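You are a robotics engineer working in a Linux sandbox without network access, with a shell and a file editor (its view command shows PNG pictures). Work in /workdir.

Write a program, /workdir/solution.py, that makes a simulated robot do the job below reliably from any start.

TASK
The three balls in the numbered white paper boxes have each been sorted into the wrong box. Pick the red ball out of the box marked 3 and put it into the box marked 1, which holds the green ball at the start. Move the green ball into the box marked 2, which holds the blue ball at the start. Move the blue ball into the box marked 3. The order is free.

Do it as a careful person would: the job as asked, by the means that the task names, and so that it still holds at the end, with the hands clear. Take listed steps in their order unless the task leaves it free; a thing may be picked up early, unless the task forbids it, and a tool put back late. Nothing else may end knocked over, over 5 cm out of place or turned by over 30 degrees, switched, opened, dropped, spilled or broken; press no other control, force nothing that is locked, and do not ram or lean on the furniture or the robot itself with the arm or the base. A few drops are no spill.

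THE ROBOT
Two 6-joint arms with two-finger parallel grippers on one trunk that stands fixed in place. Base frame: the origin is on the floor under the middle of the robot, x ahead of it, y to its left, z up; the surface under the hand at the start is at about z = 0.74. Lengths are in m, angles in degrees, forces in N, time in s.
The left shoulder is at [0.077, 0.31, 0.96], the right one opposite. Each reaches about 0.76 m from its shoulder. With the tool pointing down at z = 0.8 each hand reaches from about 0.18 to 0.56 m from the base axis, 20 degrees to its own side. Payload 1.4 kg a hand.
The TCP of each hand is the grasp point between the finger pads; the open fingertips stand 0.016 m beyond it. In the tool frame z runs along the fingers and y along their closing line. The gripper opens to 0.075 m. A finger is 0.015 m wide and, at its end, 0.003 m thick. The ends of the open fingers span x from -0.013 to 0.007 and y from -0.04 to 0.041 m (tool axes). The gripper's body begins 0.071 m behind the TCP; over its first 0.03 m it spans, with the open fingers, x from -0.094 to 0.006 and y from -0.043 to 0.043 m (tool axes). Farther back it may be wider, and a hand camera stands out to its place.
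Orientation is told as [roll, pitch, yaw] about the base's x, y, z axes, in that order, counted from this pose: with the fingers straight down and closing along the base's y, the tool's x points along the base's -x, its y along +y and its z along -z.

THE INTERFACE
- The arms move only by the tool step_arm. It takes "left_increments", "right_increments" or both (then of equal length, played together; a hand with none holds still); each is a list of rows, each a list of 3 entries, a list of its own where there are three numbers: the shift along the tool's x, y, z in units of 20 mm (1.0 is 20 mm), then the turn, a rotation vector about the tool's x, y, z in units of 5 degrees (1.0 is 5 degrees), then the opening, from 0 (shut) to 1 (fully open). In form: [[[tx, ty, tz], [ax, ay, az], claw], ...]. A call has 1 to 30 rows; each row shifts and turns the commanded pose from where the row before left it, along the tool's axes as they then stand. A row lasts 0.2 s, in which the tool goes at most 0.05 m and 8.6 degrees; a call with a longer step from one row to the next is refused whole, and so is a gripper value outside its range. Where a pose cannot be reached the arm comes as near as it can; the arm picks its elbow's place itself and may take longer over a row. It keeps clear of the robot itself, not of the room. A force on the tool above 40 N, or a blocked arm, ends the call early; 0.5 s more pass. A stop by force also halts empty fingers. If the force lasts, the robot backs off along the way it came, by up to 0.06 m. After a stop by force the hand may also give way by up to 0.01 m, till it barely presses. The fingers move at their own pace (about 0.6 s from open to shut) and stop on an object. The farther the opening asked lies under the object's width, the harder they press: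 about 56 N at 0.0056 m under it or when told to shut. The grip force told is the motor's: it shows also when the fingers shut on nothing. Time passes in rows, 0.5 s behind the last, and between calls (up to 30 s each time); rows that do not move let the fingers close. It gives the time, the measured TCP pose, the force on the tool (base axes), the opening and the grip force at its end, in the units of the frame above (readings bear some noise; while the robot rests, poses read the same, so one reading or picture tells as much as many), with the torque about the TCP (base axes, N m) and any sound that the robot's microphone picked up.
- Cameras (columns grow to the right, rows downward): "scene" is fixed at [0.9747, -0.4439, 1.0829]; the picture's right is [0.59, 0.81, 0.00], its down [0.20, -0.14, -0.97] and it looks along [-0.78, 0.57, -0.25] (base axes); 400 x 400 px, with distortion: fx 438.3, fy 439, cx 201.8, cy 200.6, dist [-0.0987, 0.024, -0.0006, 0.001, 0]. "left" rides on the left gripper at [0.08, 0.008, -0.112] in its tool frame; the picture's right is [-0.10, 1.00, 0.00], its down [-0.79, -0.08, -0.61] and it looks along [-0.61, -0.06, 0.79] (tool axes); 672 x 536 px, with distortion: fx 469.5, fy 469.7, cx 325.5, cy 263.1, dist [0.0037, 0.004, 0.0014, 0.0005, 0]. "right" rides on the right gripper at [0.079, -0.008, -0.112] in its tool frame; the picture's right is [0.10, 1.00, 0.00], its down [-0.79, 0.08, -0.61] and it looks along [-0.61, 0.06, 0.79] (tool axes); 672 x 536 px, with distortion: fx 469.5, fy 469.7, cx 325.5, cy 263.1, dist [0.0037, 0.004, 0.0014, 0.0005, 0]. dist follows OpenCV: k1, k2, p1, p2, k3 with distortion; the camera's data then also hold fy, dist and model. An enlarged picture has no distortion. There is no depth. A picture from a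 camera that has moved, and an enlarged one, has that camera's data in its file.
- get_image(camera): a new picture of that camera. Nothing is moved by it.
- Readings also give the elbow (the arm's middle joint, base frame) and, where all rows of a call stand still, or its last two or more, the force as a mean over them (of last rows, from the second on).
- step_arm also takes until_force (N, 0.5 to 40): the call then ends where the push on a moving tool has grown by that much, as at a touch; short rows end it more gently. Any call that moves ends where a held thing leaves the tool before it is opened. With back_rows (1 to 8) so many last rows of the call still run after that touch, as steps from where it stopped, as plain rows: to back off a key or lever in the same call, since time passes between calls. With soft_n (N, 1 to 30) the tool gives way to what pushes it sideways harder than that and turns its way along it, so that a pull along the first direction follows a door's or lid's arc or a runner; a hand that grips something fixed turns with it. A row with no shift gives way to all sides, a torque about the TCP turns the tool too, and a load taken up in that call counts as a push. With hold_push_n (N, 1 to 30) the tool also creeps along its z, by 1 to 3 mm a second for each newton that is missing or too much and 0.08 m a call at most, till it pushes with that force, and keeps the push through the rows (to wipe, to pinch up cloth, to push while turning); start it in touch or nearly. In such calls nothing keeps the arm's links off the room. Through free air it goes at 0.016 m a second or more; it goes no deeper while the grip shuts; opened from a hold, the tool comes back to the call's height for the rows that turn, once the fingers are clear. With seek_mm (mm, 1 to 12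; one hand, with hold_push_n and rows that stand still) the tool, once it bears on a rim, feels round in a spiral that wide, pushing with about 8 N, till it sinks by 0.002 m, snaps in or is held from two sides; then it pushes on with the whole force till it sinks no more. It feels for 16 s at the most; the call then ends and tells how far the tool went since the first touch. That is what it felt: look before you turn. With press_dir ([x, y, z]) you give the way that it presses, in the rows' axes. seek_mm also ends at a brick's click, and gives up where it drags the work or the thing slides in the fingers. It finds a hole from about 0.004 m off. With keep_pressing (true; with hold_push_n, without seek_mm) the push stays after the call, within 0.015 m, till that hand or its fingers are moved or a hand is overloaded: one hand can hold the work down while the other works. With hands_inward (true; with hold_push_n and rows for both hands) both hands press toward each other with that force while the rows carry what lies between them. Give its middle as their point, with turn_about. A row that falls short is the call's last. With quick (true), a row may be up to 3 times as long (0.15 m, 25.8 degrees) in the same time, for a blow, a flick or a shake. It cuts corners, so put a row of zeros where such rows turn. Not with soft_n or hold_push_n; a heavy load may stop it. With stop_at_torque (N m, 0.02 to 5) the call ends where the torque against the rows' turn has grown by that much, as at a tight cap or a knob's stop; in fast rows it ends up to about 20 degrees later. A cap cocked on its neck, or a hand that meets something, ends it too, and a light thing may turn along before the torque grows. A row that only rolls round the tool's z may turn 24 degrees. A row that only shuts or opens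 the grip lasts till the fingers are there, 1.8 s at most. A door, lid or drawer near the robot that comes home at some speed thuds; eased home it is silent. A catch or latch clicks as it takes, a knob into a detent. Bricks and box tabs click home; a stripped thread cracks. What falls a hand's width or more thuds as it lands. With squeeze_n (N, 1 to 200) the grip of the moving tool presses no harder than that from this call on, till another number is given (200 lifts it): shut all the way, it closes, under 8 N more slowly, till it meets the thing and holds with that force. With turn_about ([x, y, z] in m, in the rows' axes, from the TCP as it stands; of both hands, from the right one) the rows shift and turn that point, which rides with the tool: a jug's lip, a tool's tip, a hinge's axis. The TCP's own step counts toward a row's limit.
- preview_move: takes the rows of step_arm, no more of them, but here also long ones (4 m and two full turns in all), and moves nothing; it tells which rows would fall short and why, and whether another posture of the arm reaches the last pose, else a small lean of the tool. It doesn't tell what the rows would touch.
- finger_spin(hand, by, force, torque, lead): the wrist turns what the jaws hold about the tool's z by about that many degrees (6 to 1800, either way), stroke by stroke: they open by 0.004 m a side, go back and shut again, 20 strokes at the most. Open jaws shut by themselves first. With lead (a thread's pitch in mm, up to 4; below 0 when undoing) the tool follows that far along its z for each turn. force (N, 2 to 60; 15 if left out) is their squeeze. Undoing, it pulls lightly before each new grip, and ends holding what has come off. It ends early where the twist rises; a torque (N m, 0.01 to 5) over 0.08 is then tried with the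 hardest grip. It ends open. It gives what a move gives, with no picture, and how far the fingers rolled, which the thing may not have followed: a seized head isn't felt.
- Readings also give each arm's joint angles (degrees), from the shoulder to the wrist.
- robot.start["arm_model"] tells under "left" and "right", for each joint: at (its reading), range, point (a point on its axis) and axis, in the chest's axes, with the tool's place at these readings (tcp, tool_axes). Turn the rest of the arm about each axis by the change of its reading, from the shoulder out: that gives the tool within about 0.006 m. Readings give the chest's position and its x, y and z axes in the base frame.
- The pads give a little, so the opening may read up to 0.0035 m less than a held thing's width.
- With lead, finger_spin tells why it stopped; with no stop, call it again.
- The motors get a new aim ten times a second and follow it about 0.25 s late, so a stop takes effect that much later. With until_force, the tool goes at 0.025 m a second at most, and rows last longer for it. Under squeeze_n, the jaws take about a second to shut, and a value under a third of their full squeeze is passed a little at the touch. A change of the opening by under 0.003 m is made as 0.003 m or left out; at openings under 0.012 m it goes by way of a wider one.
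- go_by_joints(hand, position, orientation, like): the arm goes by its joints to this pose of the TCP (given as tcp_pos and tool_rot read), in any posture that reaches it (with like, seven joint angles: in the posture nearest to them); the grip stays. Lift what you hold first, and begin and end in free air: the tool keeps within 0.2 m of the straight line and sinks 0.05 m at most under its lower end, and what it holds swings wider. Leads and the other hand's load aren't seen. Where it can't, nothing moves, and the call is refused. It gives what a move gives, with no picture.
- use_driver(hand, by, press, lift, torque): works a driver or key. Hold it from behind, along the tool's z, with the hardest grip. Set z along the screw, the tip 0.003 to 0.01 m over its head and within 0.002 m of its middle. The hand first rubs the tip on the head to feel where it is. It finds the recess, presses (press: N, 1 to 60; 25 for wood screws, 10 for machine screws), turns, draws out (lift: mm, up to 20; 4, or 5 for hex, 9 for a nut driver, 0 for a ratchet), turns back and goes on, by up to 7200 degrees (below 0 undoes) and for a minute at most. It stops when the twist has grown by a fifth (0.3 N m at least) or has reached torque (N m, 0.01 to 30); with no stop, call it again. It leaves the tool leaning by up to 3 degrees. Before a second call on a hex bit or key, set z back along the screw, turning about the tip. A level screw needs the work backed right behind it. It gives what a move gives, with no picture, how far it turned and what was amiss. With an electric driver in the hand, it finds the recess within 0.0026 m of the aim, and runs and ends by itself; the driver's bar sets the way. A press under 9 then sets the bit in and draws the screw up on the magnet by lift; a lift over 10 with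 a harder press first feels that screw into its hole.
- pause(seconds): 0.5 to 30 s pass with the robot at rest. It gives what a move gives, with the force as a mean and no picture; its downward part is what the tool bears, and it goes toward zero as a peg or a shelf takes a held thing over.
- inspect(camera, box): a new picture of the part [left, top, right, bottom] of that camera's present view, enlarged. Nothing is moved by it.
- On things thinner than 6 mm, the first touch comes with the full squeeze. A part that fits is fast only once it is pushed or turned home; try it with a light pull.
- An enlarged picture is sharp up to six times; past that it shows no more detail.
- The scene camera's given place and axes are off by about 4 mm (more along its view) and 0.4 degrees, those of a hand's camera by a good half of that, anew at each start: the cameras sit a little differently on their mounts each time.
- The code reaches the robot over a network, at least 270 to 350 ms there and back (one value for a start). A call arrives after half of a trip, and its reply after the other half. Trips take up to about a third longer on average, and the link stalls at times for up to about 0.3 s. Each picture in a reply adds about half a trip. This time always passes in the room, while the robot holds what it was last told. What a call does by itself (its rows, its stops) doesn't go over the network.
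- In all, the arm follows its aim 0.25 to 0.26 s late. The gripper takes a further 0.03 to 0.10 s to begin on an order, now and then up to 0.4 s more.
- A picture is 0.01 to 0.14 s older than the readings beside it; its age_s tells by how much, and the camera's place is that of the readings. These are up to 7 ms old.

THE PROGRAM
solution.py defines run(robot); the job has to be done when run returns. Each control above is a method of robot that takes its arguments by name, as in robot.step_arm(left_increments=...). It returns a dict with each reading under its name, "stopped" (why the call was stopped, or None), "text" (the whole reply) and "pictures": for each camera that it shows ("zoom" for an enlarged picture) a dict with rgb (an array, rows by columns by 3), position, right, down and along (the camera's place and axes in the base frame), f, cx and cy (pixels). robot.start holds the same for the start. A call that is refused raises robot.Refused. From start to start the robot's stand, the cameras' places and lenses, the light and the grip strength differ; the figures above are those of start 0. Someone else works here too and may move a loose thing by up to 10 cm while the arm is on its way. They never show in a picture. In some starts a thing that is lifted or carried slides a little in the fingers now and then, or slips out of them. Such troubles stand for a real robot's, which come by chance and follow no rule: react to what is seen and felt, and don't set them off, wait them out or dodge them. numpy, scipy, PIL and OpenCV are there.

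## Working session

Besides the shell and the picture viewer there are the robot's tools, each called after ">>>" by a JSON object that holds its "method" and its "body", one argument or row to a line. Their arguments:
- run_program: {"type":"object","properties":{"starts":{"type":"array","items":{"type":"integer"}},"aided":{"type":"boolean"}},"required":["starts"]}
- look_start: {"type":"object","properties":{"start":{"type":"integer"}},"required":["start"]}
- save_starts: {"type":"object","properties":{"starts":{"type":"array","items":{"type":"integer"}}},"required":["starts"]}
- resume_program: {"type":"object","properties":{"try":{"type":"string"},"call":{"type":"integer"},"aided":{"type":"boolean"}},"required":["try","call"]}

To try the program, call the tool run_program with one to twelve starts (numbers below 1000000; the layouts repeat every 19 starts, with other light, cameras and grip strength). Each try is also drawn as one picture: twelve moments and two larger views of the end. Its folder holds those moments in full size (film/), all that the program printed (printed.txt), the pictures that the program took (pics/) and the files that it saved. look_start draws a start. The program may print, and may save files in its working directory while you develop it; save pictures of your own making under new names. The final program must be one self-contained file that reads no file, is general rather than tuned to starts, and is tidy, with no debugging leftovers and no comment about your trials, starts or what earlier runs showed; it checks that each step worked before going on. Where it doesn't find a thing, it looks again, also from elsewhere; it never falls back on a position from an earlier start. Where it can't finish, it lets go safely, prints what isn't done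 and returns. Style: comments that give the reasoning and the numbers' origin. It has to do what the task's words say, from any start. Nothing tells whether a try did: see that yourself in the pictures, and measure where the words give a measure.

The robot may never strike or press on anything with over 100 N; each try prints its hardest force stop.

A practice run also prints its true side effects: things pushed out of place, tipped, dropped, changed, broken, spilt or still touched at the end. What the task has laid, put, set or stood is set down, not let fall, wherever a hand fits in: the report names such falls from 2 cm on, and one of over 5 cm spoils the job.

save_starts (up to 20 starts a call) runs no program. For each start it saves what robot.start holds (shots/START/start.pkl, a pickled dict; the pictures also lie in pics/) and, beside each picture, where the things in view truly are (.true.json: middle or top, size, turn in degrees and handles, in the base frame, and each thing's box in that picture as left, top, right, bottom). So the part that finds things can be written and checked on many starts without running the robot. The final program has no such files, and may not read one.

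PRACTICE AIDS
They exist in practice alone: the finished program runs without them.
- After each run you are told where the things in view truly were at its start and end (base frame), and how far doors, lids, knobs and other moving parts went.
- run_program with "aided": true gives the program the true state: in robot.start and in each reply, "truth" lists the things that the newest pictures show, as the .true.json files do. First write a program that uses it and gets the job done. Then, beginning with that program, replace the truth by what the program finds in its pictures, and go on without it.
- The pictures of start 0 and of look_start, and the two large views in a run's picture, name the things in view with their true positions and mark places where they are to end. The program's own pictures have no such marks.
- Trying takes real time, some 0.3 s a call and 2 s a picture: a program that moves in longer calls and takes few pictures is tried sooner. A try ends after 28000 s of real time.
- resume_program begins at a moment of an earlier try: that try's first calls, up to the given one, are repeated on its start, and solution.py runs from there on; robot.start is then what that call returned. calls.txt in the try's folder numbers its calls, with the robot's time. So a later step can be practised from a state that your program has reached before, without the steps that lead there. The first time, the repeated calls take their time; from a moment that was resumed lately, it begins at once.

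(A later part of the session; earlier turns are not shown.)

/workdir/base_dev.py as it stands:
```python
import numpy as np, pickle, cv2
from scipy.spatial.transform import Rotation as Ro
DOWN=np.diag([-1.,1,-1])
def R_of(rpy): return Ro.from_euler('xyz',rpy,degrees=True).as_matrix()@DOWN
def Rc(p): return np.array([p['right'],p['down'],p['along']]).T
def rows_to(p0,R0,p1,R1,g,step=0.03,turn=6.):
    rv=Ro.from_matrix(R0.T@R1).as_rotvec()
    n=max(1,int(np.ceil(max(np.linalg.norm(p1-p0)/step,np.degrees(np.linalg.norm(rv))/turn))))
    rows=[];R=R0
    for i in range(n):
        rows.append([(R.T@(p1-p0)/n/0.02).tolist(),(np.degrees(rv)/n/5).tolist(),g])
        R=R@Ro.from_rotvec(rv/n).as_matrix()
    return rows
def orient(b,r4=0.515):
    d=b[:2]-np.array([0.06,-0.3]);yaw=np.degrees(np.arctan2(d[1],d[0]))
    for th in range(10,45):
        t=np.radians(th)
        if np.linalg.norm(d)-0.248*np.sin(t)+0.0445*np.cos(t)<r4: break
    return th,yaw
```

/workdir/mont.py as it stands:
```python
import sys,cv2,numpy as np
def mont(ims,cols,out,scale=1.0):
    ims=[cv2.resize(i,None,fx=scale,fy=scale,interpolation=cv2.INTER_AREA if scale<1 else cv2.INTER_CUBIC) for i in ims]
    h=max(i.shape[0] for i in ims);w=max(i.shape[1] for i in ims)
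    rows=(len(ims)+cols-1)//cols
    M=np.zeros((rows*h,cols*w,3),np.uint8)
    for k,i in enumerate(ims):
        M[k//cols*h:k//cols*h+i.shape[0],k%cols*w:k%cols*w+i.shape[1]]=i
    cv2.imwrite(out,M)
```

>>> {"method": "run_program", "body": {
  "starts": [0,1,2,3,5,18],
  "aided": true
}}

```text
start 0: the program ran to its end; ended at 44 s after 43 calls; force stops 0; side effects: none; picture: runs/003_start0/film.png
truly, at the start (base frame, m): ball middle [0.52, 0.06, 0.749], turned -90.0 degrees; paper box middle [0.522, -0.116, 0.763], turned -90.0 degrees; ball middle [0.52, -0.12, 0.749], turned -90.0 degrees; paper box middle [0.382, -0.035, 0.764], turned -90.0 degrees; ball middle [0.38, -0.03, 0.749], turned -90.0 degrees; paper box middle [0.523, 0.055, 0.764], turned -90.0 degrees; plastic bag middle [0.634, -0.374, 0.886]; insulating tape roll middle [0.663, -0.202, 0.749], turned -90.0 degrees; whiteboard marker middle [0.692, -0.271, 0.749], turned -76.0 degrees
truly, at the end (base frame, m): ball middle [0.52, 0.06, 0.749], turned -90.0 degrees; paper box middle [0.522, -0.116, 0.763], turned -90.0 degrees; ball middle [0.52, -0.12, 0.749], turned -90.0 degrees; paper box middle [0.382, -0.035, 0.764], turned -90.0 degrees; paper box middle [0.523, 0.055, 0.764], turned -90.0 degrees; ballpoint pen middle [0.659, 0.163, 0.745], turned 108.0 degrees; insulating tape roll middle [0.663, -0.202, 0.749], turned -90.0 degrees; turned aluminium cup middle [0.88, -0.087, 0.774], turned -90.0 degrees; folded desk sign middle [0.856, -0.181, 0.77], turned -159.0 degrees
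truly, parts that move: pen button slides from 0 (shut) to 6 (open) mm: -0 at the start, -0 to -0 on the way, -0 at the end; control key slides from 0 (shut) to 3 (open) mm: -0 at the start, -0 to -0 on the way, -0 at the end; function key slides from 0 (shut) to 3 (open) mm: -0 at the start, -0 to -0 on the way, -0 at the end; shift key slides from 0 (shut) to 3 (open) mm: -0 at the start, -0 to -0 on the way, -0 at the end; caps lock key slides from 0 (shut) to 3 (open) mm: -0 at the start, -0 to -0 on the way, -0 at the end; tab key slides from 0 (shut) to 3 (open) mm: -0 at the start, -0 to -0 on the way, -0 at the end; grave key slides from 0 (shut) to 3 (open) mm: -0 at the start, -0 to -0 on the way, -0 at the end
0.52, 0.06, 0.749]), ('p', [0.522, -0.116, 0.763]), ('b', [0.52, -0.12, 0.749]), ('p', [0.382, -0.035, 0.764]), ('b', [0.38, -0.03, 0.749]), ('p', [0.523, 0.055, 0.764])]
survey0 4.2 [0.3302, -0.0838, 1.0112] [0.5, -0.4, 0.1] [('b', [0.52, 0.06, 0.749]), ('p', [0.522, -0.116, 0.763]), ('b', [0.52, -0.12, 0.749]), ('p', [0.382, -0.035, 0.764]), ('b', [0.38, -0.03, 0.749]), ('p', [0.523, 0.055, 0.764])]
[ 0.52  -0.12   0.749] 10 21.37062226934318
h0.16 8.0 [0.4533, -0.1467, 0.9187] [0.0, -10.1, 21.2] [('b', [0.52, 0.06, 0.749]), ('p', [0.522, -0.116, 0.763]), ('b', [0.52, -0.12, 0.749]), ('p', [0.382, -0.035, 0.764]), ('p', [0.523, 0.055, 0.764])]
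h0.10 11.9 [0.4908, -0.1316, 0.8575] [0.0, -10.0, 21.5] [('b', [0.52, 0.06, 0.749]), ('p', [0.522, -0.116, 0.763]), ('b', [0.52, -0.12, 0.749]), ('p', [0.382, -0.035, 0.764]), ('p', [0.523, 0.055, 0.764])]
h0.06 15.5 [0.5216, -0.1194, 0.8215] [0.0, -10.6, 21.5] [('b', [0.52, 0.06, 0.749]), ('p', [0.522, -0.116, 0.763]), ('b', [0.52, -0.12, 0.749]), ('p', [0.382, -0.035, 0.764]), ('p', [0.523, 0.055, 0.764])]
[ 0.38  -0.03   0.749] 10 40.155999624919325
h0.16 21.4 [0.3252, -0.0765, 0.9188] [0.1, -10.1, 40.3] [('b', [0.52, 0.06, 0.749]), ('p', [0.522, -0.116, 0.763]), ('b', [0.52, -0.12, 0.749]), ('p', [0.382, -0.035, 0.764]), ('b', [0.38, -0.03, 0.749]), ('p', [0.523, 0.055, 0.764])]
h0.10 25.1 [0.3562, -0.0505, 0.859] [-0.1, -10.0, 40.0] [('b', [0.52, 0.06, 0.749]), ('p', [0.522, -0.116, 0.763]), ('b', [0.52, -0.12, 0.749]), ('p', [0.382, -0.035, 0.764]), ('b', [0.38, -0.03, 0.749]), ('p', [0.523, 0.055, 0.764])]
h0.06 28.7 [0.3797, -0.0291, 0.8196] [-0.1, -10.2, 40.1] [('b', [0.52, 0.06, 0.749]), ('p', [0.522, -0.116, 0.763]), ('b', [0.52, -0.12, 0.749]), ('p', [0.382, -0.035, 0.764]), ('b', [0.38, -0.03, 0.749]), ('p', [0.523, 0.055, 0.764])]
[0.52  0.06  0.749] 27 38.04704253182609
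h0.16 34.1 [0.4618, 0.015, 0.9238] [0.0, -27.8, 38.0] [('b', [0.52, 0.06, 0.749]), ('p', [0.522, -0.116, 0.763]), ('b', [0.52, -0.12, 0.749]), ('p', [0.382, -0.035, 0.764]), ('b', [0.38, -0.03, 0.749]), ('p', [0.523, 0.055, 0.764])]
h0.10 37.8 [0.497, 0.0414, 0.8622] [0.0, -28.1, 37.9] [('b', [0.52, 0.06, 0.749]), ('p', [0.522, -0.116, 0.763]), ('b', [0.52, -0.12, 0.749]), ('p', [0.382, -0.035, 0.764]), ('p', [0.523, 0.055, 0.764])]
h0.06 41.4 [0.5172, 0.0572, 0.8161] [0.0, -26.8, 38.3] [('b', [0.52, 0.06, 0.749]), ('p', [0.522, -0.116, 0.763]), ('b', [0.52, -0.12, 0.749]), ('p', [0.382, -0.035, 0.764]), ('p', [0.523, 0.055, 0.764])]

start 1: the program ran to its end; ended at 41 s after 44 calls; force stops 0; side effects: none; picture: runs/003_start1/film.png
truly, at the start (base frame, m): ball middle [0.57, 0.06, 0.749], turned -90.0 degrees; paper box middle [0.572, -0.116, 0.763], turned -90.0 degrees; ball middle [0.57, -0.12, 0.749], turned -90.0 degrees; paper box middle [0.432, -0.035, 0.764], turned -90.0 degrees; ball middle [0.43, -0.03, 0.749], turned -90.0 degrees; paper box middle [0.573, 0.055, 0.764], turned -90.0 degrees; pen button middle [0.654, 0.147, 0.745], slid to -0.0 (shut 0.0, open 0.006); large gear wheel middle [0.672, -0.335, 0.825], turned -90.0 degrees
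truly, at the end (base frame, m): ball middle [0.57, 0.06, 0.749], turned -90.0 degrees; paper box middle [0.572, -0.116, 0.763], turned -90.0 degrees; ball middle [0.57, -0.12, 0.749], turned -90.0 degrees; paper box middle [0.432, -0.035, 0.764], turned -90.0 degrees; ball middle [0.43, -0.03, 0.749], turned -90.0 degrees; paper box middle [0.573, 0.055, 0.764], turned -90.0 degrees; pen button middle [0.654, 0.147, 0.745], slid to -0.0 (shut 0.0, open 0.006); ballpoint pen middle [0.709, 0.163, 0.745], turned 108.0 degrees; insulating tape roll middle [0.713, -0.203, 0.749], turned -90.0 degrees; whiteboard marker middle [0.742, -0.271, 0.749], turned -76.0 degrees; marker cap middle [0.796, -0.259, 0.748], turned -76.0 degrees; large gear wheel middle [0.672, -0.335, 0.825], turned -90.0 degrees; folded desk sign middle [0.906, -0.181, 0.77], turned -159.0 degrees; plastic bag middle [0.684, -0.374, 0.886]
truly, parts that move: pen button slides from 0 (shut) to 6 (open) mm: -0 at the start, -0 to -0 on the way, -0 at the end
 ('p', [0.573, 0.055, 0.764])]
survey0 6.0 [0.3244, -0.0752, 1.01] [0.5, -0.3, -0.1] [('b', [0.57, 0.06, 0.749]), ('p', [0.572, -0.116, 0.763]), ('b', [0.57, -0.12, 0.749]), ('p', [0.432, -0.035, 0.764]), ('b', [0.43, -0.03, 0.749]), ('p', [0.573, 0.055, 0.764])]
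[ 0.57  -0.12   0.749] 17 19.44003482817619
h0.16 9.9 [0.5038, -0.1439, 0.921] [0.0, -17.5, 19.3] [('b', [0.57, 0.06, 0.749]), ('p', [0.572, -0.116, 0.763]), ('b', [0.57, -0.12, 0.749]), ('p', [0.432, -0.035, 0.764]), ('b', [0.43, -0.03, 0.749]), ('p', [0.573, 0.055, 0.764])]
h0.10 13.2 [0.5401, -0.1306, 0.8589] [0.0, -16.9, 19.4] [('b', [0.57, 0.06, 0.749]), ('p', [0.572, -0.116, 0.763]), ('b', [0.57, -0.12, 0.749]), ('p', [0.432, -0.035, 0.764]), ('b', [0.43, -0.03, 0.749]), ('p', [0.573, 0.055, 0.764])]
h0.06 16.3 [0.5673, -0.1211, 0.8192] [0.1, -17.3, 19.4] [('b', [0.57, 0.06, 0.749]), ('p', [0.572, -0.116, 0.763]), ('b', [0.57, -0.12, 0.749]), ('p', [0.432, -0.035, 0.764]), ('b', [0.43, -0.03, 0.749]), ('p', [0.573, 0.055, 0.764])]
[ 0.43  -0.03   0.749] 10 36.11934084947976
h0.16 21.6 [0.3709, -0.0735, 0.9185] [0.2, -9.7, 36.1] [('b', [0.57, 0.06, 0.749]), ('p', [0.572, -0.116, 0.763]), ('b', [0.57, -0.12, 0.749]), ('p', [0.432, -0.035, 0.764]), ('b', [0.43, -0.03, 0.749]), ('p', [0.573, 0.055, 0.764])]
h0.10 24.8 [0.4043, -0.0479, 0.857] [0.0, -9.9, 36.1] [('b', [0.57, 0.06, 0.749]), ('p', [0.572, -0.116, 0.763]), ('b', [0.57, -0.12, 0.749]), ('p', [0.432, -0.035, 0.764]), ('b', [0.43, -0.03, 0.749]), ('p', [0.573, 0.055, 0.764])]
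h0.06 27.8 [0.4298, -0.0292, 0.8204] [0.0, -10.3, 36.1] [('b', [0.57, 0.06, 0.749]), ('p', [0.572, -0.116, 0.763]), ('b', [0.57, -0.12, 0.749]), ('p', [0.432, -0.035, 0.764]), ('b', [0.43, -0.03, 0.749]), ('p', [0.573, 0.055, 0.764])]
[0.57  0.06  0.749] 36 35.21759296819271
h0.16 32.6 [0.5093, 0.0188, 0.922] [-0.1, -36.8, 35.4] [('b', [0.57, 0.06, 0.749]), ('p', [0.572, -0.116, 0.763]), ('b', [0.57, -0.12, 0.749]), ('p', [0.432, -0.035, 0.764]), ('b', [0.43, -0.03, 0.749]), ('p', [0.573, 0.055, 0.764])]
h0.10 35.9 [0.5425, 0.0399, 0.8582] [0.2, -36.0, 35.0] [('b', [0.57, 0.06, 0.749]), ('p', [0.572, -0.116, 0.763]), ('b', [0.57, -0.12, 0.749]), ('p', [0.432, -0.035, 0.764]), ('b', [0.43, -0.03, 0.749]), ('p', [0.573, 0.055, 0.764])]
h0.06 38.9 [0.5642, 0.0575, 0.8159] [0.1, -35.8, 35.2] [('b', [0.57, 0.06, 0.749]), ('p', [0.572, -0.116, 0.763]), ('b', [0.57, -0.12, 0.749]), ('p', [0.432, -0.035, 0.764]), ('b', [0.43, -0.03, 0.749]), ('p', [0.573, 0.055, 0.764])]

start 2: the program ran to its end; ended at 40 s after 43 calls; force stops 0; side effects: none; picture: runs/003_start2/film.png
truly, at the start (base frame, m): ball middle [0.52, 0.01, 0.749], turned -90.0 degrees; paper box middle [0.522, -0.166, 0.763], turned -90.0 degrees; ball middle [0.52, -0.17, 0.749], turned -90.0 degrees; paper box middle [0.382, -0.085, 0.764], turned -90.0 degrees; ball middle [0.38, -0.08, 0.749], turned -90.0 degrees; paper box middle [0.523, 0.005, 0.764], turned -90.0 degrees; large gear wheel middle [0.622, -0.385, 0.825], turned -90.0 degrees; plastic bag middle [0.634, -0.424, 0.886]; insulating tape roll middle [0.663, -0.252, 0.749], turned -90.0 degrees; whiteboard marker middle [0.692, -0.321, 0.749], turned -76.0 degrees
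truly, at the end (base frame, m): ball middle [0.52, 0.01, 0.749], turned -90.0 degrees; paper box middle [0.522, -0.166, 0.763], turned -90.0 degrees; ball middle [0.52, -0.17, 0.749], turned -90.0 degrees; paper box middle [0.382, -0.085, 0.764], turned -90.0 degrees; ball middle [0.38, -0.08, 0.749], turned -90.0 degrees; paper box middle [0.523, 0.005, 0.764], turned -90.0 degrees; ballpoint pen middle [0.659, 0.113, 0.745], turned 108.0 degrees; insulating tape roll middle [0.663, -0.252, 0.749], turned -90.0 degrees; turned aluminium cup middle [0.88, -0.137, 0.774], turned -90.0 degrees; large gear wheel middle [0.622, -0.385, 0.825], turned -90.0 degrees
truly, parts that move: pen button slides from 0 (shut) to 6 (open) mm: -0 at the start, -0 to -0 on the way, -0 at the end; control key slides from 0 (shut) to 3 (open) mm: -0 at the start, -0 to -0 on the way, -0 at the end; shift key slides from 0 (shut) to 3 (open) mm: -0 at the start, -0 to -0 on the way, -0 at the end
.523, 0.005, 0.764])]
survey0 3.9 [0.328, -0.0864, 1.0126] [0.5, -0.3, 0.0] [('b', [0.52, 0.01, 0.749]), ('p', [0.522, -0.166, 0.763]), ('b', [0.52, -0.17, 0.749]), ('p', [0.382, -0.085, 0.764]), ('b', [0.38, -0.08, 0.749]), ('p', [0.523, 0.005, 0.764])]
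[ 0.52  -0.17   0.749] 10 15.780753309515388
h0.16 7.6 [0.4527, -0.1894, 0.9175] [0.0, -10.2, 15.8] [('b', [0.52, 0.01, 0.749]), ('p', [0.522, -0.166, 0.763]), ('b', [0.52, -0.17, 0.749]), ('p', [0.382, -0.085, 0.764]), ('b', [0.38, -0.08, 0.749]), ('p', [0.523, 0.005, 0.764])]
h0.10 11.2 [0.4928, -0.1769, 0.8586] [-0.1, -10.5, 15.8] [('b', [0.52, 0.01, 0.749]), ('p', [0.522, -0.166, 0.763]), ('b', [0.52, -0.17, 0.749]), ('p', [0.382, -0.085, 0.764]), ('b', [0.38, -0.08, 0.749]), ('p', [0.523, 0.005, 0.764])]
h0.06 14.4 [0.5197, -0.1703, 0.8187] [0.2, -10.0, 15.5] [('b', [0.52, 0.01, 0.749]), ('p', [0.522, -0.166, 0.763]), ('b', [0.52, -0.17, 0.749]), ('p', [0.382, -0.085, 0.764]), ('b', [0.38, -0.08, 0.749]), ('p', [0.523, 0.005, 0.764])]
[ 0.38  -0.08   0.749] 10 34.5085229876684
h0.16 19.8 [0.3195, -0.1214, 0.9223] [0.0, -10.3, 34.6] [('b', [0.52, 0.01, 0.749]), ('p', [0.522, -0.166, 0.763]), ('b', [0.52, -0.17, 0.749]), ('p', [0.382, -0.085, 0.764]), ('b', [0.38, -0.08, 0.749]), ('p', [0.523, 0.005, 0.764])]
h0.10 23.3 [0.3553, -0.0963, 0.8602] [0.0, -10.1, 34.3] [('b', [0.52, 0.01, 0.749]), ('p', [0.522, -0.166, 0.763]), ('b', [0.52, -0.17, 0.749]), ('p', [0.382, -0.085, 0.764]), ('b', [0.38, -0.08, 0.749]), ('p', [0.523, 0.005, 0.764])]
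h0.06 26.5 [0.379, -0.0809, 0.819] [-0.1, -10.2, 34.6] [('b', [0.52, 0.01, 0.749]), ('p', [0.522, -0.166, 0.763]), ('b', [0.52, -0.17, 0.749]), ('p', [0.382, -0.085, 0.764]), ('b', [0.38, -0.08, 0.749]), ('p', [0.523, 0.005, 0.764])]
[0.52  0.01  0.749] 20 33.97654403625686
h0.16 31.3 [0.4607, -0.0306, 0.9223] [-0.2, -20.6, 34.1] [('b', [0.52, 0.01, 0.749]), ('p', [0.522, -0.166, 0.763]), ('b', [0.52, -0.17, 0.749]), ('p', [0.382, -0.085, 0.764]), ('b', [0.38, -0.08, 0.749]), ('p', [0.523, 0.005, 0.764])]
h0.10 34.7 [0.4923, -0.0092, 0.8561] [-0.1, -19.6, 34.2] [('b', [0.52, 0.01, 0.749]), ('p', [0.522, -0.166, 0.763]), ('b', [0.52, -0.17, 0.749]), ('p', [0.382, -0.085, 0.764]), ('b', [0.38, -0.08, 0.749]), ('p', [0.523, 0.005, 0.764])]
h0.06 38.1 [0.5147, 0.0048, 0.8086] [-0.1, -19.5, 34.0] [('b', [0.52, 0.01, 0.749]), ('p', [0.522, -0.166, 0.763]), ('b', [0.52, -0.17, 0.749]), ('p', [0.382, -0.085, 0.764]), ('b', [0.38, -0.08, 0.749]), ('p', [0.523, 0.005, 0.764])]

start 3: the program ran to its end; ended at 44 s after 44 calls; force stops 0; side effects: none; picture: runs/003_start3/film.png
truly, at the start (base frame, m): ball middle [0.47, 0.06, 0.749], turned -90.0 degrees; paper box middle [0.472, -0.116, 0.763], turned -90.0 degrees; ball middle [0.47, -0.12, 0.749], turned -90.0 degrees; paper box middle [0.332, -0.035, 0.764], turned -90.0 degrees; ball middle [0.33, -0.03, 0.749], turned -90.0 degrees; paper box middle [0.473, 0.055, 0.764], turned -90.0 degrees; plastic bag middle [0.584, -0.374, 0.886]; insulating tape roll middle [0.613, -0.202, 0.749], turned -90.0 degrees; pen button middle [0.554, 0.147, 0.745], slid to -0.0 (shut 0.0, open 0.006); whiteboard marker middle [0.642, -0.271, 0.749], turned -76.0 degrees; ballpoint pen middle [0.609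, 0.163, 0.745], turned 108.0 degrees; marker cap middle [0.696, -0.259, 0.748], turned -76.0 degrees
truly, at the end (base frame, m): ball middle [0.47, 0.06, 0.749], turned -90.0 degrees; paper box middle [0.472, -0.116, 0.763], turned -90.0 degrees; ball middle [0.47, -0.12, 0.749], turned -90.0 degrees; paper box middle [0.332, -0.035, 0.764], turned -90.0 degrees; ball middle [0.33, -0.03, 0.749], turned -90.0 degrees; paper box middle [0.473, 0.055, 0.764], turned -90.0 degrees; pen button middle [0.554, 0.147, 0.745], slid to -0.0 (shut 0.0, open 0.006); ballpoint pen middle [0.609, 0.163, 0.745], turned 108.0 degrees; insulating tape roll middle [0.613, -0.202, 0.749], turned -90.0 degrees; whiteboard marker middle [0.642, -0.271, 0.749], turned -76.0 degrees; turned aluminium cup middle [0.83, -0.087, 0.774], turned -90.0 degrees; folded desk sign middle [0.806, -0.181, 0.77], turned -159.0 degrees
truly, parts that move: pen button slides from 0 (shut) to 6 (open) mm: -0 at the start, -0 to -0 on the way, -0 at the end; control key slides from 0 (shut) to 3 (open) mm: -0 at the start, -0 to -0 on the way, -0 at the end; caps lock key slides from 0 (shut) to 3 (open) mm: -0 at the start, -0 to -0 on the way, -0 at the end
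, 0.749]), ('p', [0.473, 0.055, 0.764])]
survey0 6.5 [0.3289, -0.086, 1.0118] [0.5, -0.4, 0.0] [('b', [0.47, 0.06, 0.749]), ('p', [0.472, -0.116, 0.763]), ('b', [0.47, -0.12, 0.749]), ('p', [0.332, -0.035, 0.764]), ('b', [0.33, -0.03, 0.749]), ('p', [0.473, 0.055, 0.764])]
[ 0.47  -0.12   0.749] 10 23.702645950966243
h0.16 10.0 [0.4038, -0.1491, 0.9172] [-0.1, -9.5, 23.7] [('b', [0.47, 0.06, 0.749]), ('p', [0.472, -0.116, 0.763]), ('b', [0.47, -0.12, 0.749]), ('p', [0.332, -0.035, 0.764]), ('b', [0.33, -0.03, 0.749]), ('p', [0.473, 0.055, 0.764])]
h0.10 13.6 [0.4401, -0.133, 0.8582] [0.1, -10.1, 23.9] [('b', [0.47, 0.06, 0.749]), ('p', [0.472, -0.116, 0.763]), ('b', [0.47, -0.12, 0.749]), ('p', [0.332, -0.035, 0.764]), ('b', [0.33, -0.03, 0.749]), ('p', [0.473, 0.055, 0.764])]
h0.06 16.9 [0.4702, -0.1202, 0.8184] [0.0, -9.9, 23.6] [('b', [0.47, 0.06, 0.749]), ('p', [0.472, -0.116, 0.763]), ('b', [0.47, -0.12, 0.749]), ('p', [0.332, -0.035, 0.764]), ('b', [0.33, -0.03, 0.749]), ('p', [0.473, 0.055, 0.764])]
[ 0.33  -0.03   0.749] 10 45.0
h0.16 22.6 [0.2792, -0.0817, 0.9211] [-0.4, -10.2, 45.0] [('b', [0.47, 0.06, 0.749]), ('p', [0.472, -0.116, 0.763]), ('b', [0.47, -0.12, 0.749]), ('p', [0.332, -0.035, 0.764]), ('b', [0.33, -0.03, 0.749]), ('p', [0.473, 0.055, 0.764])]
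h0.10 26.4 [0.3079, -0.0519, 0.8588] [0.1, -10.1, 45.0] [('b', [0.47, 0.06, 0.749]), ('p', [0.472, -0.116, 0.763]), ('b', [0.47, -0.12, 0.749]), ('p', [0.332, -0.035, 0.764]), ('b', [0.33, -0.03, 0.749]), ('p', [0.473, 0.055, 0.764])]
h0.06 29.8 [0.329, -0.0311, 0.8194] [0.1, -10.3, 44.9] [('b', [0.47, 0.06, 0.749]), ('p', [0.472, -0.116, 0.763]), ('b', [0.47, -0.12, 0.749]), ('p', [0.332, -0.035, 0.764]), ('b', [0.33, -0.03, 0.749]), ('p', [0.473, 0.055, 0.764])]
[0.47  0.06  0.749] 18 41.28471089457123
h0.16 35.0 [0.4163, 0.0121, 0.9186] [0.0, -18.0, 41.3] [('b', [0.47, 0.06, 0.749]), ('p', [0.472, -0.116, 0.763]), ('b', [0.47, -0.12, 0.749]), ('p', [0.332, -0.035, 0.764]), ('b', [0.33, -0.03, 0.749]), ('p', [0.473, 0.055, 0.764])]
h0.10 38.6 [0.4469, 0.0394, 0.8581] [0.0, -18.1, 41.3] [('b', [0.47, 0.06, 0.749]), ('p', [0.472, -0.116, 0.763]), ('b', [0.47, -0.12, 0.749]), ('p', [0.332, -0.035, 0.764]), ('b', [0.33, -0.03, 0.749]), ('p', [0.473, 0.055, 0.764])]
h0.06 42.0 [0.4683, 0.059, 0.8191] [0.0, -18.2, 41.3] [('b', [0.47, 0.06, 0.749]), ('p', [0.472, -0.116, 0.763]), ('b', [0.47, -0.12, 0.749]), ('p', [0.332, -0.035, 0.764]), ('b', [0.33, -0.03, 0.749]), ('p', [0.473, 0.055, 0.764])]

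start 5: the program ran to its end; ended at 47 s after 44 calls; force stops 0; side effects: none; picture: runs/003_start5/film.png
truly, at the start (base frame, m): ball middle [0.57, 0.06, 0.749], turned -90.0 degrees; paper box middle [0.572, -0.116, 0.763], turned -90.0 degrees; ball middle [0.57, -0.12, 0.749], turned -90.0 degrees; paper box middle [0.432, -0.035, 0.764], turned -90.0 degrees; ball middle [0.43, -0.03, 0.749], turned -90.0 degrees; paper box middle [0.573, 0.055, 0.764], turned -90.0 degrees; plastic bag middle [0.684, -0.374, 0.886]; insulating tape roll middle [0.713, -0.203, 0.749], turned -90.0 degrees
truly, at the end (base frame, m): ball middle [0.57, 0.06, 0.749], turned -90.0 degrees; paper box middle [0.572, -0.116, 0.763], turned -90.0 degrees; ball middle [0.57, -0.12, 0.749], turned -90.0 degrees; paper box middle [0.432, -0.035, 0.764], turned -90.0 degrees; ball middle [0.43, -0.03, 0.749], turned -90.0 degrees; paper box middle [0.573, 0.055, 0.764], turned -90.0 degrees; pen button middle [0.654, 0.147, 0.745], slid to -0.0 (shut 0.0, open 0.006); ballpoint pen middle [0.709, 0.163, 0.745], turned 108.0 degrees; insulating tape roll middle [0.713, -0.203, 0.749], turned -90.0 degrees; whiteboard marker middle [0.742, -0.271, 0.749], turned -76.0 degrees; marker cap middle [0.796, -0.259, 0.748], turned -76.0 degrees; folded desk sign middle [0.906, -0.181, 0.77], turned -159.0 degrees
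truly, parts that move: pen button slides from 0 (shut) to 6 (open) mm: -0 at the start, -0 to -0 on the way, -0 at the end; control key slides from 0 (shut) to 3 (open) mm: -0 at the start, -0 to -0 on the way, -0 at the end; shift key slides from 0 (shut) to 3 (open) mm: -0 at the start, -0 to -0 on the way, -0 at the end; function key slides from 0 (shut) to 3 (open) mm: -0 at the start, -0 to -0 on the way, -0 at the end; caps lock key slides from 0 (shut) to 3 (open) mm: -0 at the start, -0 to -0 on the way, -0 at the end
p', [0.573, 0.055, 0.764])]
survey0 7.1 [0.3282, -0.0839, 1.0121] [0.6, -0.5, -0.1] [('b', [0.57, 0.06, 0.749]), ('p', [0.572, -0.116, 0.763]), ('b', [0.57, -0.12, 0.749]), ('p', [0.432, -0.035, 0.764]), ('b', [0.43, -0.03, 0.749]), ('p', [0.573, 0.055, 0.764])]
[ 0.57  -0.12   0.749] 17 19.44003482817619
h0.16 11.0 [0.503, -0.1442, 0.9176] [0.0, -17.1, 19.5] [('b', [0.57, 0.06, 0.749]), ('p', [0.572, -0.116, 0.763]), ('b', [0.57, -0.12, 0.749]), ('p', [0.432, -0.035, 0.764]), ('b', [0.43, -0.03, 0.749]), ('p', [0.573, 0.055, 0.764])]
h0.10 14.8 [0.5407, -0.1299, 0.86] [-0.1, -17.3, 19.6] [('b', [0.57, 0.06, 0.749]), ('p', [0.572, -0.116, 0.763]), ('b', [0.57, -0.12, 0.749]), ('p', [0.432, -0.035, 0.764]), ('b', [0.43, -0.03, 0.749]), ('p', [0.573, 0.055, 0.764])]
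h0.06 18.3 [0.5685, -0.1204, 0.8184] [0.2, -16.8, 19.4] [('b', [0.57, 0.06, 0.749]), ('p', [0.572, -0.116, 0.763]), ('b', [0.57, -0.12, 0.749]), ('p', [0.432, -0.035, 0.764]), ('b', [0.43, -0.03, 0.749]), ('p', [0.573, 0.055, 0.764])]
[ 0.43  -0.03   0.749] 10 36.11934084947976
h0.16 24.4 [0.3696, -0.0732, 0.9166] [0.2, -9.2, 35.9] [('b', [0.57, 0.06, 0.749]), ('p', [0.572, -0.116, 0.763]), ('b', [0.57, -0.12, 0.749]), ('p', [0.432, -0.035, 0.764]), ('b', [0.43, -0.03, 0.749]), ('p', [0.573, 0.055, 0.764])]
h0.10 28.0 [0.4046, -0.0466, 0.8583] [0.0, -10.0, 35.9] [('b', [0.57, 0.06, 0.749]), ('p', [0.572, -0.116, 0.763]), ('b', [0.57, -0.12, 0.749]), ('p', [0.432, -0.035, 0.764]), ('b', [0.43, -0.03, 0.749]), ('p', [0.573, 0.055, 0.764])]
h0.06 31.5 [0.4319, -0.0299, 0.8197] [0.0, -10.5, 36.5] [('b', [0.57, 0.06, 0.749]), ('p', [0.572, -0.116, 0.763]), ('b', [0.57, -0.12, 0.749]), ('p', [0.432, -0.035, 0.764]), ('b', [0.43, -0.03, 0.749]), ('p', [0.573, 0.055, 0.764])]
[0.57  0.06  0.749] 36 35.21759296819271
h0.16 37.0 [0.5082, 0.0143, 0.9149] [-0.1, -35.7, 35.1] [('b', [0.57, 0.06, 0.749]), ('p', [0.572, -0.116, 0.763]), ('b', [0.57, -0.12, 0.749]), ('p', [0.432, -0.035, 0.764]), ('b', [0.43, -0.03, 0.749]), ('p', [0.573, 0.055, 0.764])]
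h0.10 41.0 [0.543, 0.0411, 0.862] [0.1, -37.0, 35.4] [('b', [0.57, 0.06, 0.749]), ('p', [0.572, -0.116, 0.763]), ('b', [0.57, -0.12, 0.749]), ('p', [0.432, -0.035, 0.764]), ('b', [0.43, -0.03, 0.749]), ('p', [0.573, 0.055, 0.764])]
h0.06 44.5 [0.5664, 0.0569, 0.8168] [0.1, -36.1, 35.3] [('b', [0.57, 0.06, 0.749]), ('p', [0.572, -0.116, 0.763]), ('b', [0.57, -0.12, 0.749]), ('p', [0.432, -0.035, 0.764]), ('b', [0.43, -0.03, 0.749]), ('p', [0.573, 0.055, 0.764])]

start 18: the program ran to its end; ended at 40 s after 43 calls; force stops 0; side effects: none; picture: runs/003_start18/film.png
truly, at the start (base frame, m): ball middle [0.47, 0.06, 0.749], turned -90.0 degrees; paper box middle [0.472, -0.116, 0.763], turned -90.0 degrees; ball middle [0.47, -0.12, 0.749], turned -90.0 degrees; paper box middle [0.332, -0.035, 0.764], turned -90.0 degrees; ball middle [0.33, -0.03, 0.749], turned -90.0 degrees; paper box middle [0.473, 0.055, 0.764], turned -90.0 degrees; large gear wheel middle [0.572, -0.335, 0.825], turned -90.0 degrees; plastic bag middle [0.584, -0.374, 0.886]; insulating tape roll middle [0.613, -0.202, 0.749], turned -90.0 degrees; whiteboard marker middle [0.642, -0.271, 0.749], turned -76.0 degrees; joining pin middle [0.675, -0.322, 0.824], turned 24.0 degrees; marker cap middle [0.696, -0.259, 0.748], turned -76.0 degrees; sorting tray middle [0.677, -0.478, 0.84], turned -86.0 degrees
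truly, at the end (base frame, m): ball middle [0.47, 0.06, 0.749], turned -90.0 degrees; paper box middle [0.472, -0.116, 0.763], turned -90.0 degrees; ball middle [0.47, -0.12, 0.749], turned -90.0 degrees; paper box middle [0.332, -0.035, 0.764], turned -90.0 degrees; ball middle [0.33, -0.03, 0.749], turned -90.0 degrees; paper box middle [0.473, 0.055, 0.764], turned -90.0 degrees; pen button middle [0.554, 0.147, 0.745], slid to -0.0 (shut 0.0, open 0.006); ballpoint pen middle [0.609, 0.163, 0.745], turned 108.0 degrees; insulating tape roll middle [0.613, -0.202, 0.749], turned -90.0 degrees; turned aluminium cup middle [0.83, -0.087, 0.774], turned -90.0 degrees; large gear wheel middle [0.572, -0.335, 0.825], turned -90.0 degrees
truly, parts that move: pen button slides from 0 (shut) to 6 (open) mm: -0 at the start, -0 to -0 on the way, -0 at the end; control key slides from 0 (shut) to 3 (open) mm: -0 at the start, -0 to -0 on the way, -0 at the end; shift key slides from 0 (shut) to 3 (open) mm: -0 at the start, -0 to -0 on the way, -0 at the end; grave key slides from 0 (shut) to 3 (open) mm: -0 at the start, -0 to -0 on the way, -0 at the end
 0.749]), ('p', [0.473, 0.055, 0.764])]
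survey0 3.7 [0.3324, -0.0883, 1.0117] [0.5, -0.3, 0.0] [('b', [0.47, 0.06, 0.749]), ('p', [0.472, -0.116, 0.763]), ('b', [0.47, -0.12, 0.749]), ('p', [0.332, -0.035, 0.764]), ('b', [0.33, -0.03, 0.749]), ('p', [0.473, 0.055, 0.764])]
[ 0.47  -0.12   0.749] 10 23.702645950966243
h0.16 7.1 [0.4043, -0.149, 0.9171] [-0.2, -9.8, 24.2] [('b', [0.47, 0.06, 0.749]), ('p', [0.472, -0.116, 0.763]), ('b', [0.47, -0.12, 0.749]), ('p', [0.332, -0.035, 0.764]), ('b', [0.33, -0.03, 0.749]), ('p', [0.473, 0.055, 0.764])]
h0.10 10.5 [0.4405, -0.1324, 0.8587] [0.2, -10.2, 23.8] [('b', [0.47, 0.06, 0.749]), ('p', [0.472, -0.116, 0.763]), ('b', [0.47, -0.12, 0.749]), ('p', [0.332, -0.035, 0.764]), ('b', [0.33, -0.03, 0.749]), ('p', [0.473, 0.055, 0.764])]
h0.06 13.8 [0.4701, -0.1201, 0.8172] [0.1, -9.9, 23.6] [('b', [0.47, 0.06, 0.749]), ('p', [0.472, -0.116, 0.763]), ('b', [0.47, -0.12, 0.749]), ('p', [0.332, -0.035, 0.764]), ('b', [0.33, -0.03, 0.749]), ('p', [0.473, 0.055, 0.764])]
[ 0.33  -0.03   0.749] 10 45.0
h0.16 19.2 [0.2777, -0.0825, 0.9194] [-0.3, -9.9, 45.2] [('b', [0.47, 0.06, 0.749]), ('p', [0.472, -0.116, 0.763]), ('b', [0.47, -0.12, 0.749]), ('p', [0.332, -0.035, 0.764]), ('b', [0.33, -0.03, 0.749]), ('p', [0.473, 0.055, 0.764])]
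h0.10 22.6 [0.3066, -0.0511, 0.8574] [-0.1, -9.8, 44.9] [('b', [0.47, 0.06, 0.749]), ('p', [0.472, -0.116, 0.763]), ('b', [0.47, -0.12, 0.749]), ('p', [0.332, -0.035, 0.764]), ('b', [0.33, -0.03, 0.749]), ('p', [0.473, 0.055, 0.764])]
h0.06 25.9 [0.3328, -0.0282, 0.8204] [0.1, -11.0, 44.9] [('b', [0.47, 0.06, 0.749]), ('p', [0.472, -0.116, 0.763]), ('b', [0.47, -0.12, 0.749]), ('p', [0.332, -0.035, 0.764]), ('b', [0.33, -0.03, 0.749]), ('p', [0.473, 0.055, 0.764])]
[0.47  0.06  0.749] 18 41.28471089457123
h0.16 30.7 [0.4153, 0.0117, 0.9222] [0.2, -18.7, 41.4] [('b', [0.47, 0.06, 0.749]), ('p', [0.472, -0.116, 0.763]), ('b', [0.47, -0.12, 0.749]), ('p', [0.332, -0.035, 0.764]), ('b', [0.33, -0.03, 0.749]), ('p', [0.473, 0.055, 0.764])]
h0.10 34.1 [0.4479, 0.039, 0.8576] [0.0, -18.1, 41.3] [('b', [0.47, 0.06, 0.749]), ('p', [0.472, -0.116, 0.763]), ('b', [0.47, -0.12, 0.749]), ('p', [0.332, -0.035, 0.764]), ('b', [0.33, -0.03, 0.749]), ('p', [0.473, 0.055, 0.764])]
h0.06 37.3 [0.4692, 0.0589, 0.8201] [-0.1, -18.4, 41.3] [('b', [0.47, 0.06, 0.749]), ('p', [0.472, -0.116, 0.763]), ('b', [0.47, -0.12, 0.749]), ('p', [0.332, -0.035, 0.764]), ('b', [0.33, -0.03, 0.749]), ('p', [0.473, 0.055, 0.764])]
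```

```bash
cd /workdir; python3 -c "
from mont import *
import pickle
L=pickle.load(open('runs/003_start1/log.pkl','rb'))
ims=[]
for tag,m,r in L[1:]:
    for c,p in r['pictures'].items():
        i=p['rgb'][:,:,::-1].copy();cv2.putText(i,tag,(5,40),0,1.4,(0,255,255),3);ims.append(i)
mont(ims,5,'/tmp/a.png',0.5)"
```

```text
(no output)
```

View /tmp/a.png

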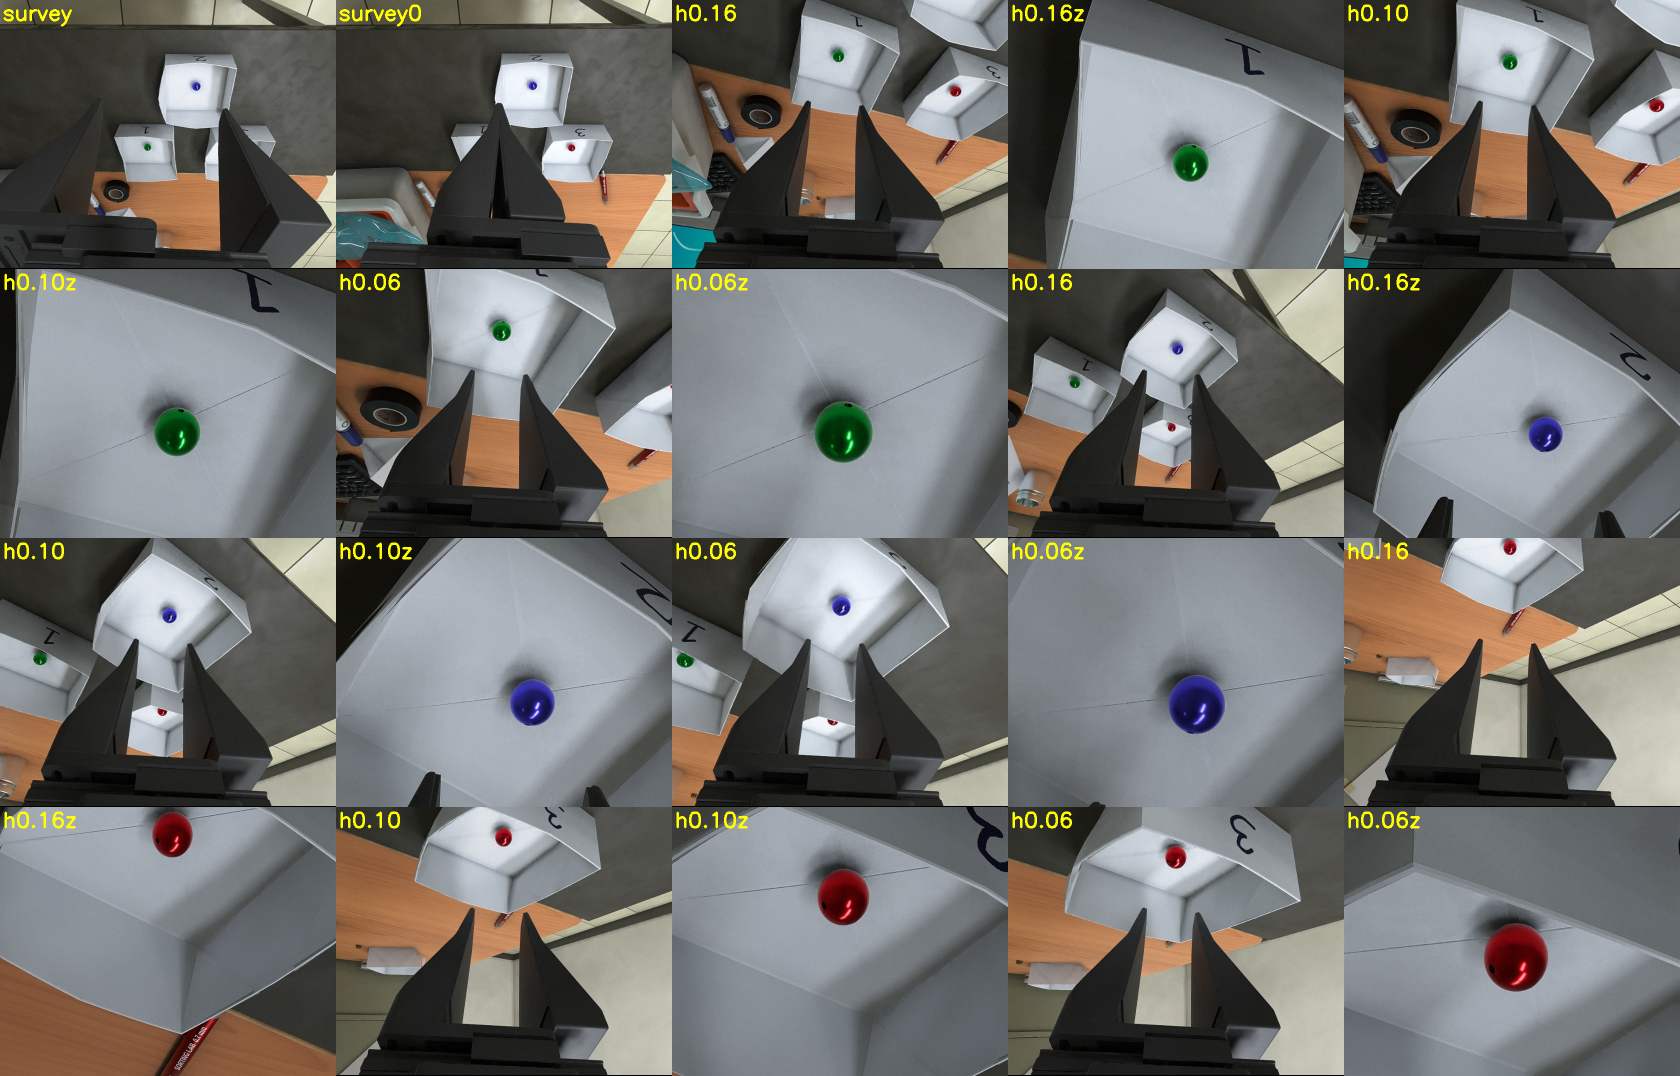

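```bash
cd /workdir; cat > vis.py <<'E'
import numpy as np, cv2
from scipy.ndimage import map_coordinates
BALL_R=0.0075
def axes(p): return np.array([p['right'],p['down'],p['along']],float).T
def intr(p): return np.array([[p['f'],0,p['cx']],[0,p.get('fy',p['f']),p['cy']],[0,0,1.]]),np.array(p.get('dist',np.zeros(5)),float)
def rays(p,uv):
    K,d=intr(p);n=cv2.undistortPoints(np.asarray(uv,float).reshape(-1,1,2),K,d)[:,0]
    n=np.c_[n,np.ones(len(n))];return n/np.linalg.norm(n,axis=1,keepdims=True)
def colour_mask(rgb,colour):
    im=cv2.GaussianBlur(rgb.astype(np.float32),(0,0),0.8)
    k='rgb'.index(colour[0]);own=im[...,k];a,b=[im[...,j] for j in range(3) if j!=k]
    lead=(own-np.maximum(a,b))/(own+12)
    m=lead>(0.45 if k==0 else 0.3)
    if k==0: m&=(a-b)<0.15*own
    return m.astype(np.uint8)
def outline(p,u,v,r):
    im=p['rgb'].astype(np.float32);H,W=im.shape[:2]
    im=cv2.GaussianBlur(im,(0,0),0.8)
    a=np.linspace(0,2*np.pi,72,endpoint=False);span=max(2.5,0.2*r)
    s=np.arange(max(r-span,0.5),r+span+1,0.25)
    x=u+np.cos(a)[:,None]*s;y=v+np.sin(a)[:,None]*s
    prof=np.stack([map_coordinates(im[...,k],[y,x],order=1,mode='nearest') for k in range(3)],-1)
    g=np.linalg.norm(prof[:,4:]-prof[:,:-4],axis=-1)
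    i=g.argmax(1);ok=(i>0)&(i<g.shape[1]-1)&(x[:,-1]>0)&(x[:,-1]<W-1)&(y[:,-1]>0)&(y[:,-1]<H-1)
    w=np.clip(g-0.6*g.max(1,keepdims=True),0,None)*(abs(np.arange(g.shape[1])-i[:,None])<10)
    rr=(w*s[2:-2]).sum(1)/np.maximum(w.sum(1),1e-6)
    return np.c_[u+np.cos(a)*rr,v+np.sin(a)*rr][ok]
def cone(p,pts,tol):
    n=rays(p,pts);rng=np.random.default_rng(0);best=None
    tri=n[np.array([rng.choice(len(n),3,replace=False) for _ in range(80)])]
    ax=np.cross(tri[:,1]-tri[:,0],tri[:,2]-tri[:,0]);ax/=np.linalg.norm(ax,axis=1,keepdims=True)+1e-15;ax*=np.sign(ax[:,2:])
    ang=np.arccos(np.clip(ax@n.T,-1,1));half=np.arccos(np.clip((ax*tri[:,0]).sum(1),-1,1))
    inl=abs(ang-half[:,None])*p['f']<tol;keep=inl[inl.sum(1).argmax()]
    for _ in range(3):
        w=np.linalg.lstsq(n[keep],np.ones(keep.sum()),rcond=None)[0];ax=w/np.linalg.norm(w);half=np.arccos(min(1,1/np.linalg.norm(w)))
        keep=abs(np.arccos(np.clip(n@ax,-1,1))-half)*p['f']<tol
        if keep.sum()<6: break
    return ax,half,keep.sum()/72
def blobs(p,colour):
    m=colour_mask(p['rgb'],colour);out=[]
    m=cv2.morphologyEx(m,cv2.MORPH_CLOSE,np.ones((3,3),np.uint8))
    for c in cv2.findContours(m,cv2.RETR_EXTERNAL,cv2.CHAIN_APPROX_NONE)[0]:
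        (u,v),r=cv2.minEnclosingCircle(c)
        if r<2.5: continue
        fill=cv2.contourArea(cv2.convexHull(c))/(np.pi*r*r)
        if fill<0.5: continue
        pts=outline(p,u,v,r)
        if len(pts)<20: continue
        ax,half,share=cone(p,pts,max(0.5,0.015*r))
        out.append(dict(uv=(u,v),r=r,fill=fill,dir=ax,dist=BALL_R/max(np.sin(half),1e-4),share=share))
    return out
E
cat > an2.py <<'E'
import pickle,sys,numpy as np
from vis import *
from base_dev import *
np.set_printoptions(precision=1,suppress=True,linewidth=150)
D={}
for s in (0,1,2,3,5,18):
    L=pickle.load(open(f'runs/003_start{s}/log.pkl','rb'))
    balls=sorted([np.array(t['centre'])+[0,0,0.0003] for t in L[1][2]['truth'] if t['name']=='ball'],key=lambda b:b[1])
    T=dict(zip(('green','blue','red'),balls));obs=[]
    for tag,m,r in L[1:]:
        p=list(r['pictures'].values())[0]
        for c in T:
            Y=axes(p).T@(T[c]-p['position'])
            for b in blobs(p,c):
                if np.linalg.norm(b['dir']-Y/np.linalg.norm(Y))<0.15 and abs(b['dist']/np.linalg.norm(Y)-1)<0.3:
                    obs.append(dict(tag=tag,c=c,X=T[c],b=b,pos=np.array(p['position']),Rc=axes(p),tcp=np.array(m['right_tcp_pos']),R=R_of(m['right_tool_rot']),q=np.array(m['right_joint angles']),f=p['f']))
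                    if s==2: print(tag,c,'r%.1f fill%.2f share%.2f'%(b['r'],b['fill'],b['share']),'dist %.1f / %.1f'%(b['dist']*1e3,np.linalg.norm(Y)*1e3),(p['position']+axes(p)@b['dir']*b['dist']-T[c])*1e3)
    D[s]=(obs,L[0][1]['arm_model']['right'])
pickle.dump(D,open('/tmp/obs.pkl','wb'))
E
python3 an2.py
```

```text
survey blue r10.1 fill0.88 share1.00 dist 414.3 / 397.8 [-14.7 -30.5 -22.2]
survey red r9.2 fill0.55 share0.31 dist 440.3 / 475.3 [-2.3 27.4 53.9]
survey red r6.4 fill0.92 share1.00 dist 509.1 / 475.3 [ -5.6 -20.7 -50.3]
survey0 green r7.2 fill0.91 share0.99 dist 503.4 / 469.0 [ -1.5 -33.7 -35.7]
survey0 blue r10.1 fill0.88 share1.00 dist 412.5 / 397.6 [-15.3 -30.7 -20.5]
survey0 red r6.5 fill0.90 share1.00 dist 510.7 / 475.0 [ -4.6 -20.4 -51.9]
h0.16 green r11.9 fill0.88 share1.00 dist 328.8 / 313.5 [-11.5  -9.1 -25.7]
h0.16 red r10.1 fill0.89 share1.00 dist 402.4 / 387.2 [-16.7   0.1 -30.4]
h0.16z green r37.0 fill0.93 share0.96 dist 316.5 / 313.5 [-17.  -10.5 -14.7]
h0.10 green r15.7 fill0.90 share1.00 dist 250.9 / 240.8 [ -5.5  -7.7 -16. ]
h0.10 red r13.8 fill0.85 share0.83 dist 333.3 / 324.4 [-11.   -0.6 -20.1]
h0.10z green r48.5 fill0.93 share0.88 dist 241.6 / 240.8 [-9.7 -8.8 -7.8]
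h0.06 green r19.7 fill0.91 share0.99 dist 199.8 / 193.1 [-1.1 -6.2 -9.4]
h0.06z green r60.2 fill0.94 share0.82 dist 193.0 / 193.1 [-4.2 -7.  -3.4]
h0.16 green r10.7 fill0.85 share0.81 dist 411.9 / 386.2 [  3.2 -22.5 -32.9]
h0.16 blue r12.5 fill0.91 share1.00 dist 324.9 / 319.3 [ -9.9 -22.3 -18.6]
h0.16 red r7.0 fill0.77 share0.72 dist 462.9 / 432.0 [  2.1  -9.4 -50.9]
h0.16z blue r38.1 fill0.92 share0.88 dist 313.9 / 319.3 [-14.2 -24.8  -8.9]
h0.10 green r14.6 fill0.75 share0.85 dist 334.3 / 318.0 [  3.1 -19.3 -19.1]
h0.10 blue r16.5 fill0.92 share1.00 dist 245.7 / 243.5 [ -3.5 -19.1 -10.3]
h0.10z blue r50.4 fill0.93 share0.89 dist 237.9 / 243.6 [ -6.7 -20.9  -3.4]
h0.06 blue r21.1 fill0.91 share0.96 dist 193.3 / 193.5 [  0.2 -16.5  -5.1]
h0.06z blue r63.7 fill0.93 share0.92 dist 188.0 / 193.5 [ -2.  -17.6  -0.3]
h0.16 red r13.2 fill0.83 share1.00 dist 325.6 / 311.4 [ -3.4 -21.2 -27. ]
h0.16z red r41.2 fill0.88 share0.85 dist 312.2 / 311.3 [ -9.4 -24.7 -15.7]
h0.10 red r16.5 fill0.89 share1.00 dist 245.2 / 236.5 [  1.6 -15.9 -16.6]
h0.10z red r51.4 fill0.90 share0.86 dist 233.8 / 236.3 [ -4.  -19.2  -7.4]
h0.06 red r20.0 fill0.92 share0.99 dist 190.7 / 183.3 [  7.6 -11.2  -9.9]
h0.06z red r61.6 fill0.93 share0.89 dist 183.3 / 183.3 [  3.5 -13.7  -4.2]
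```

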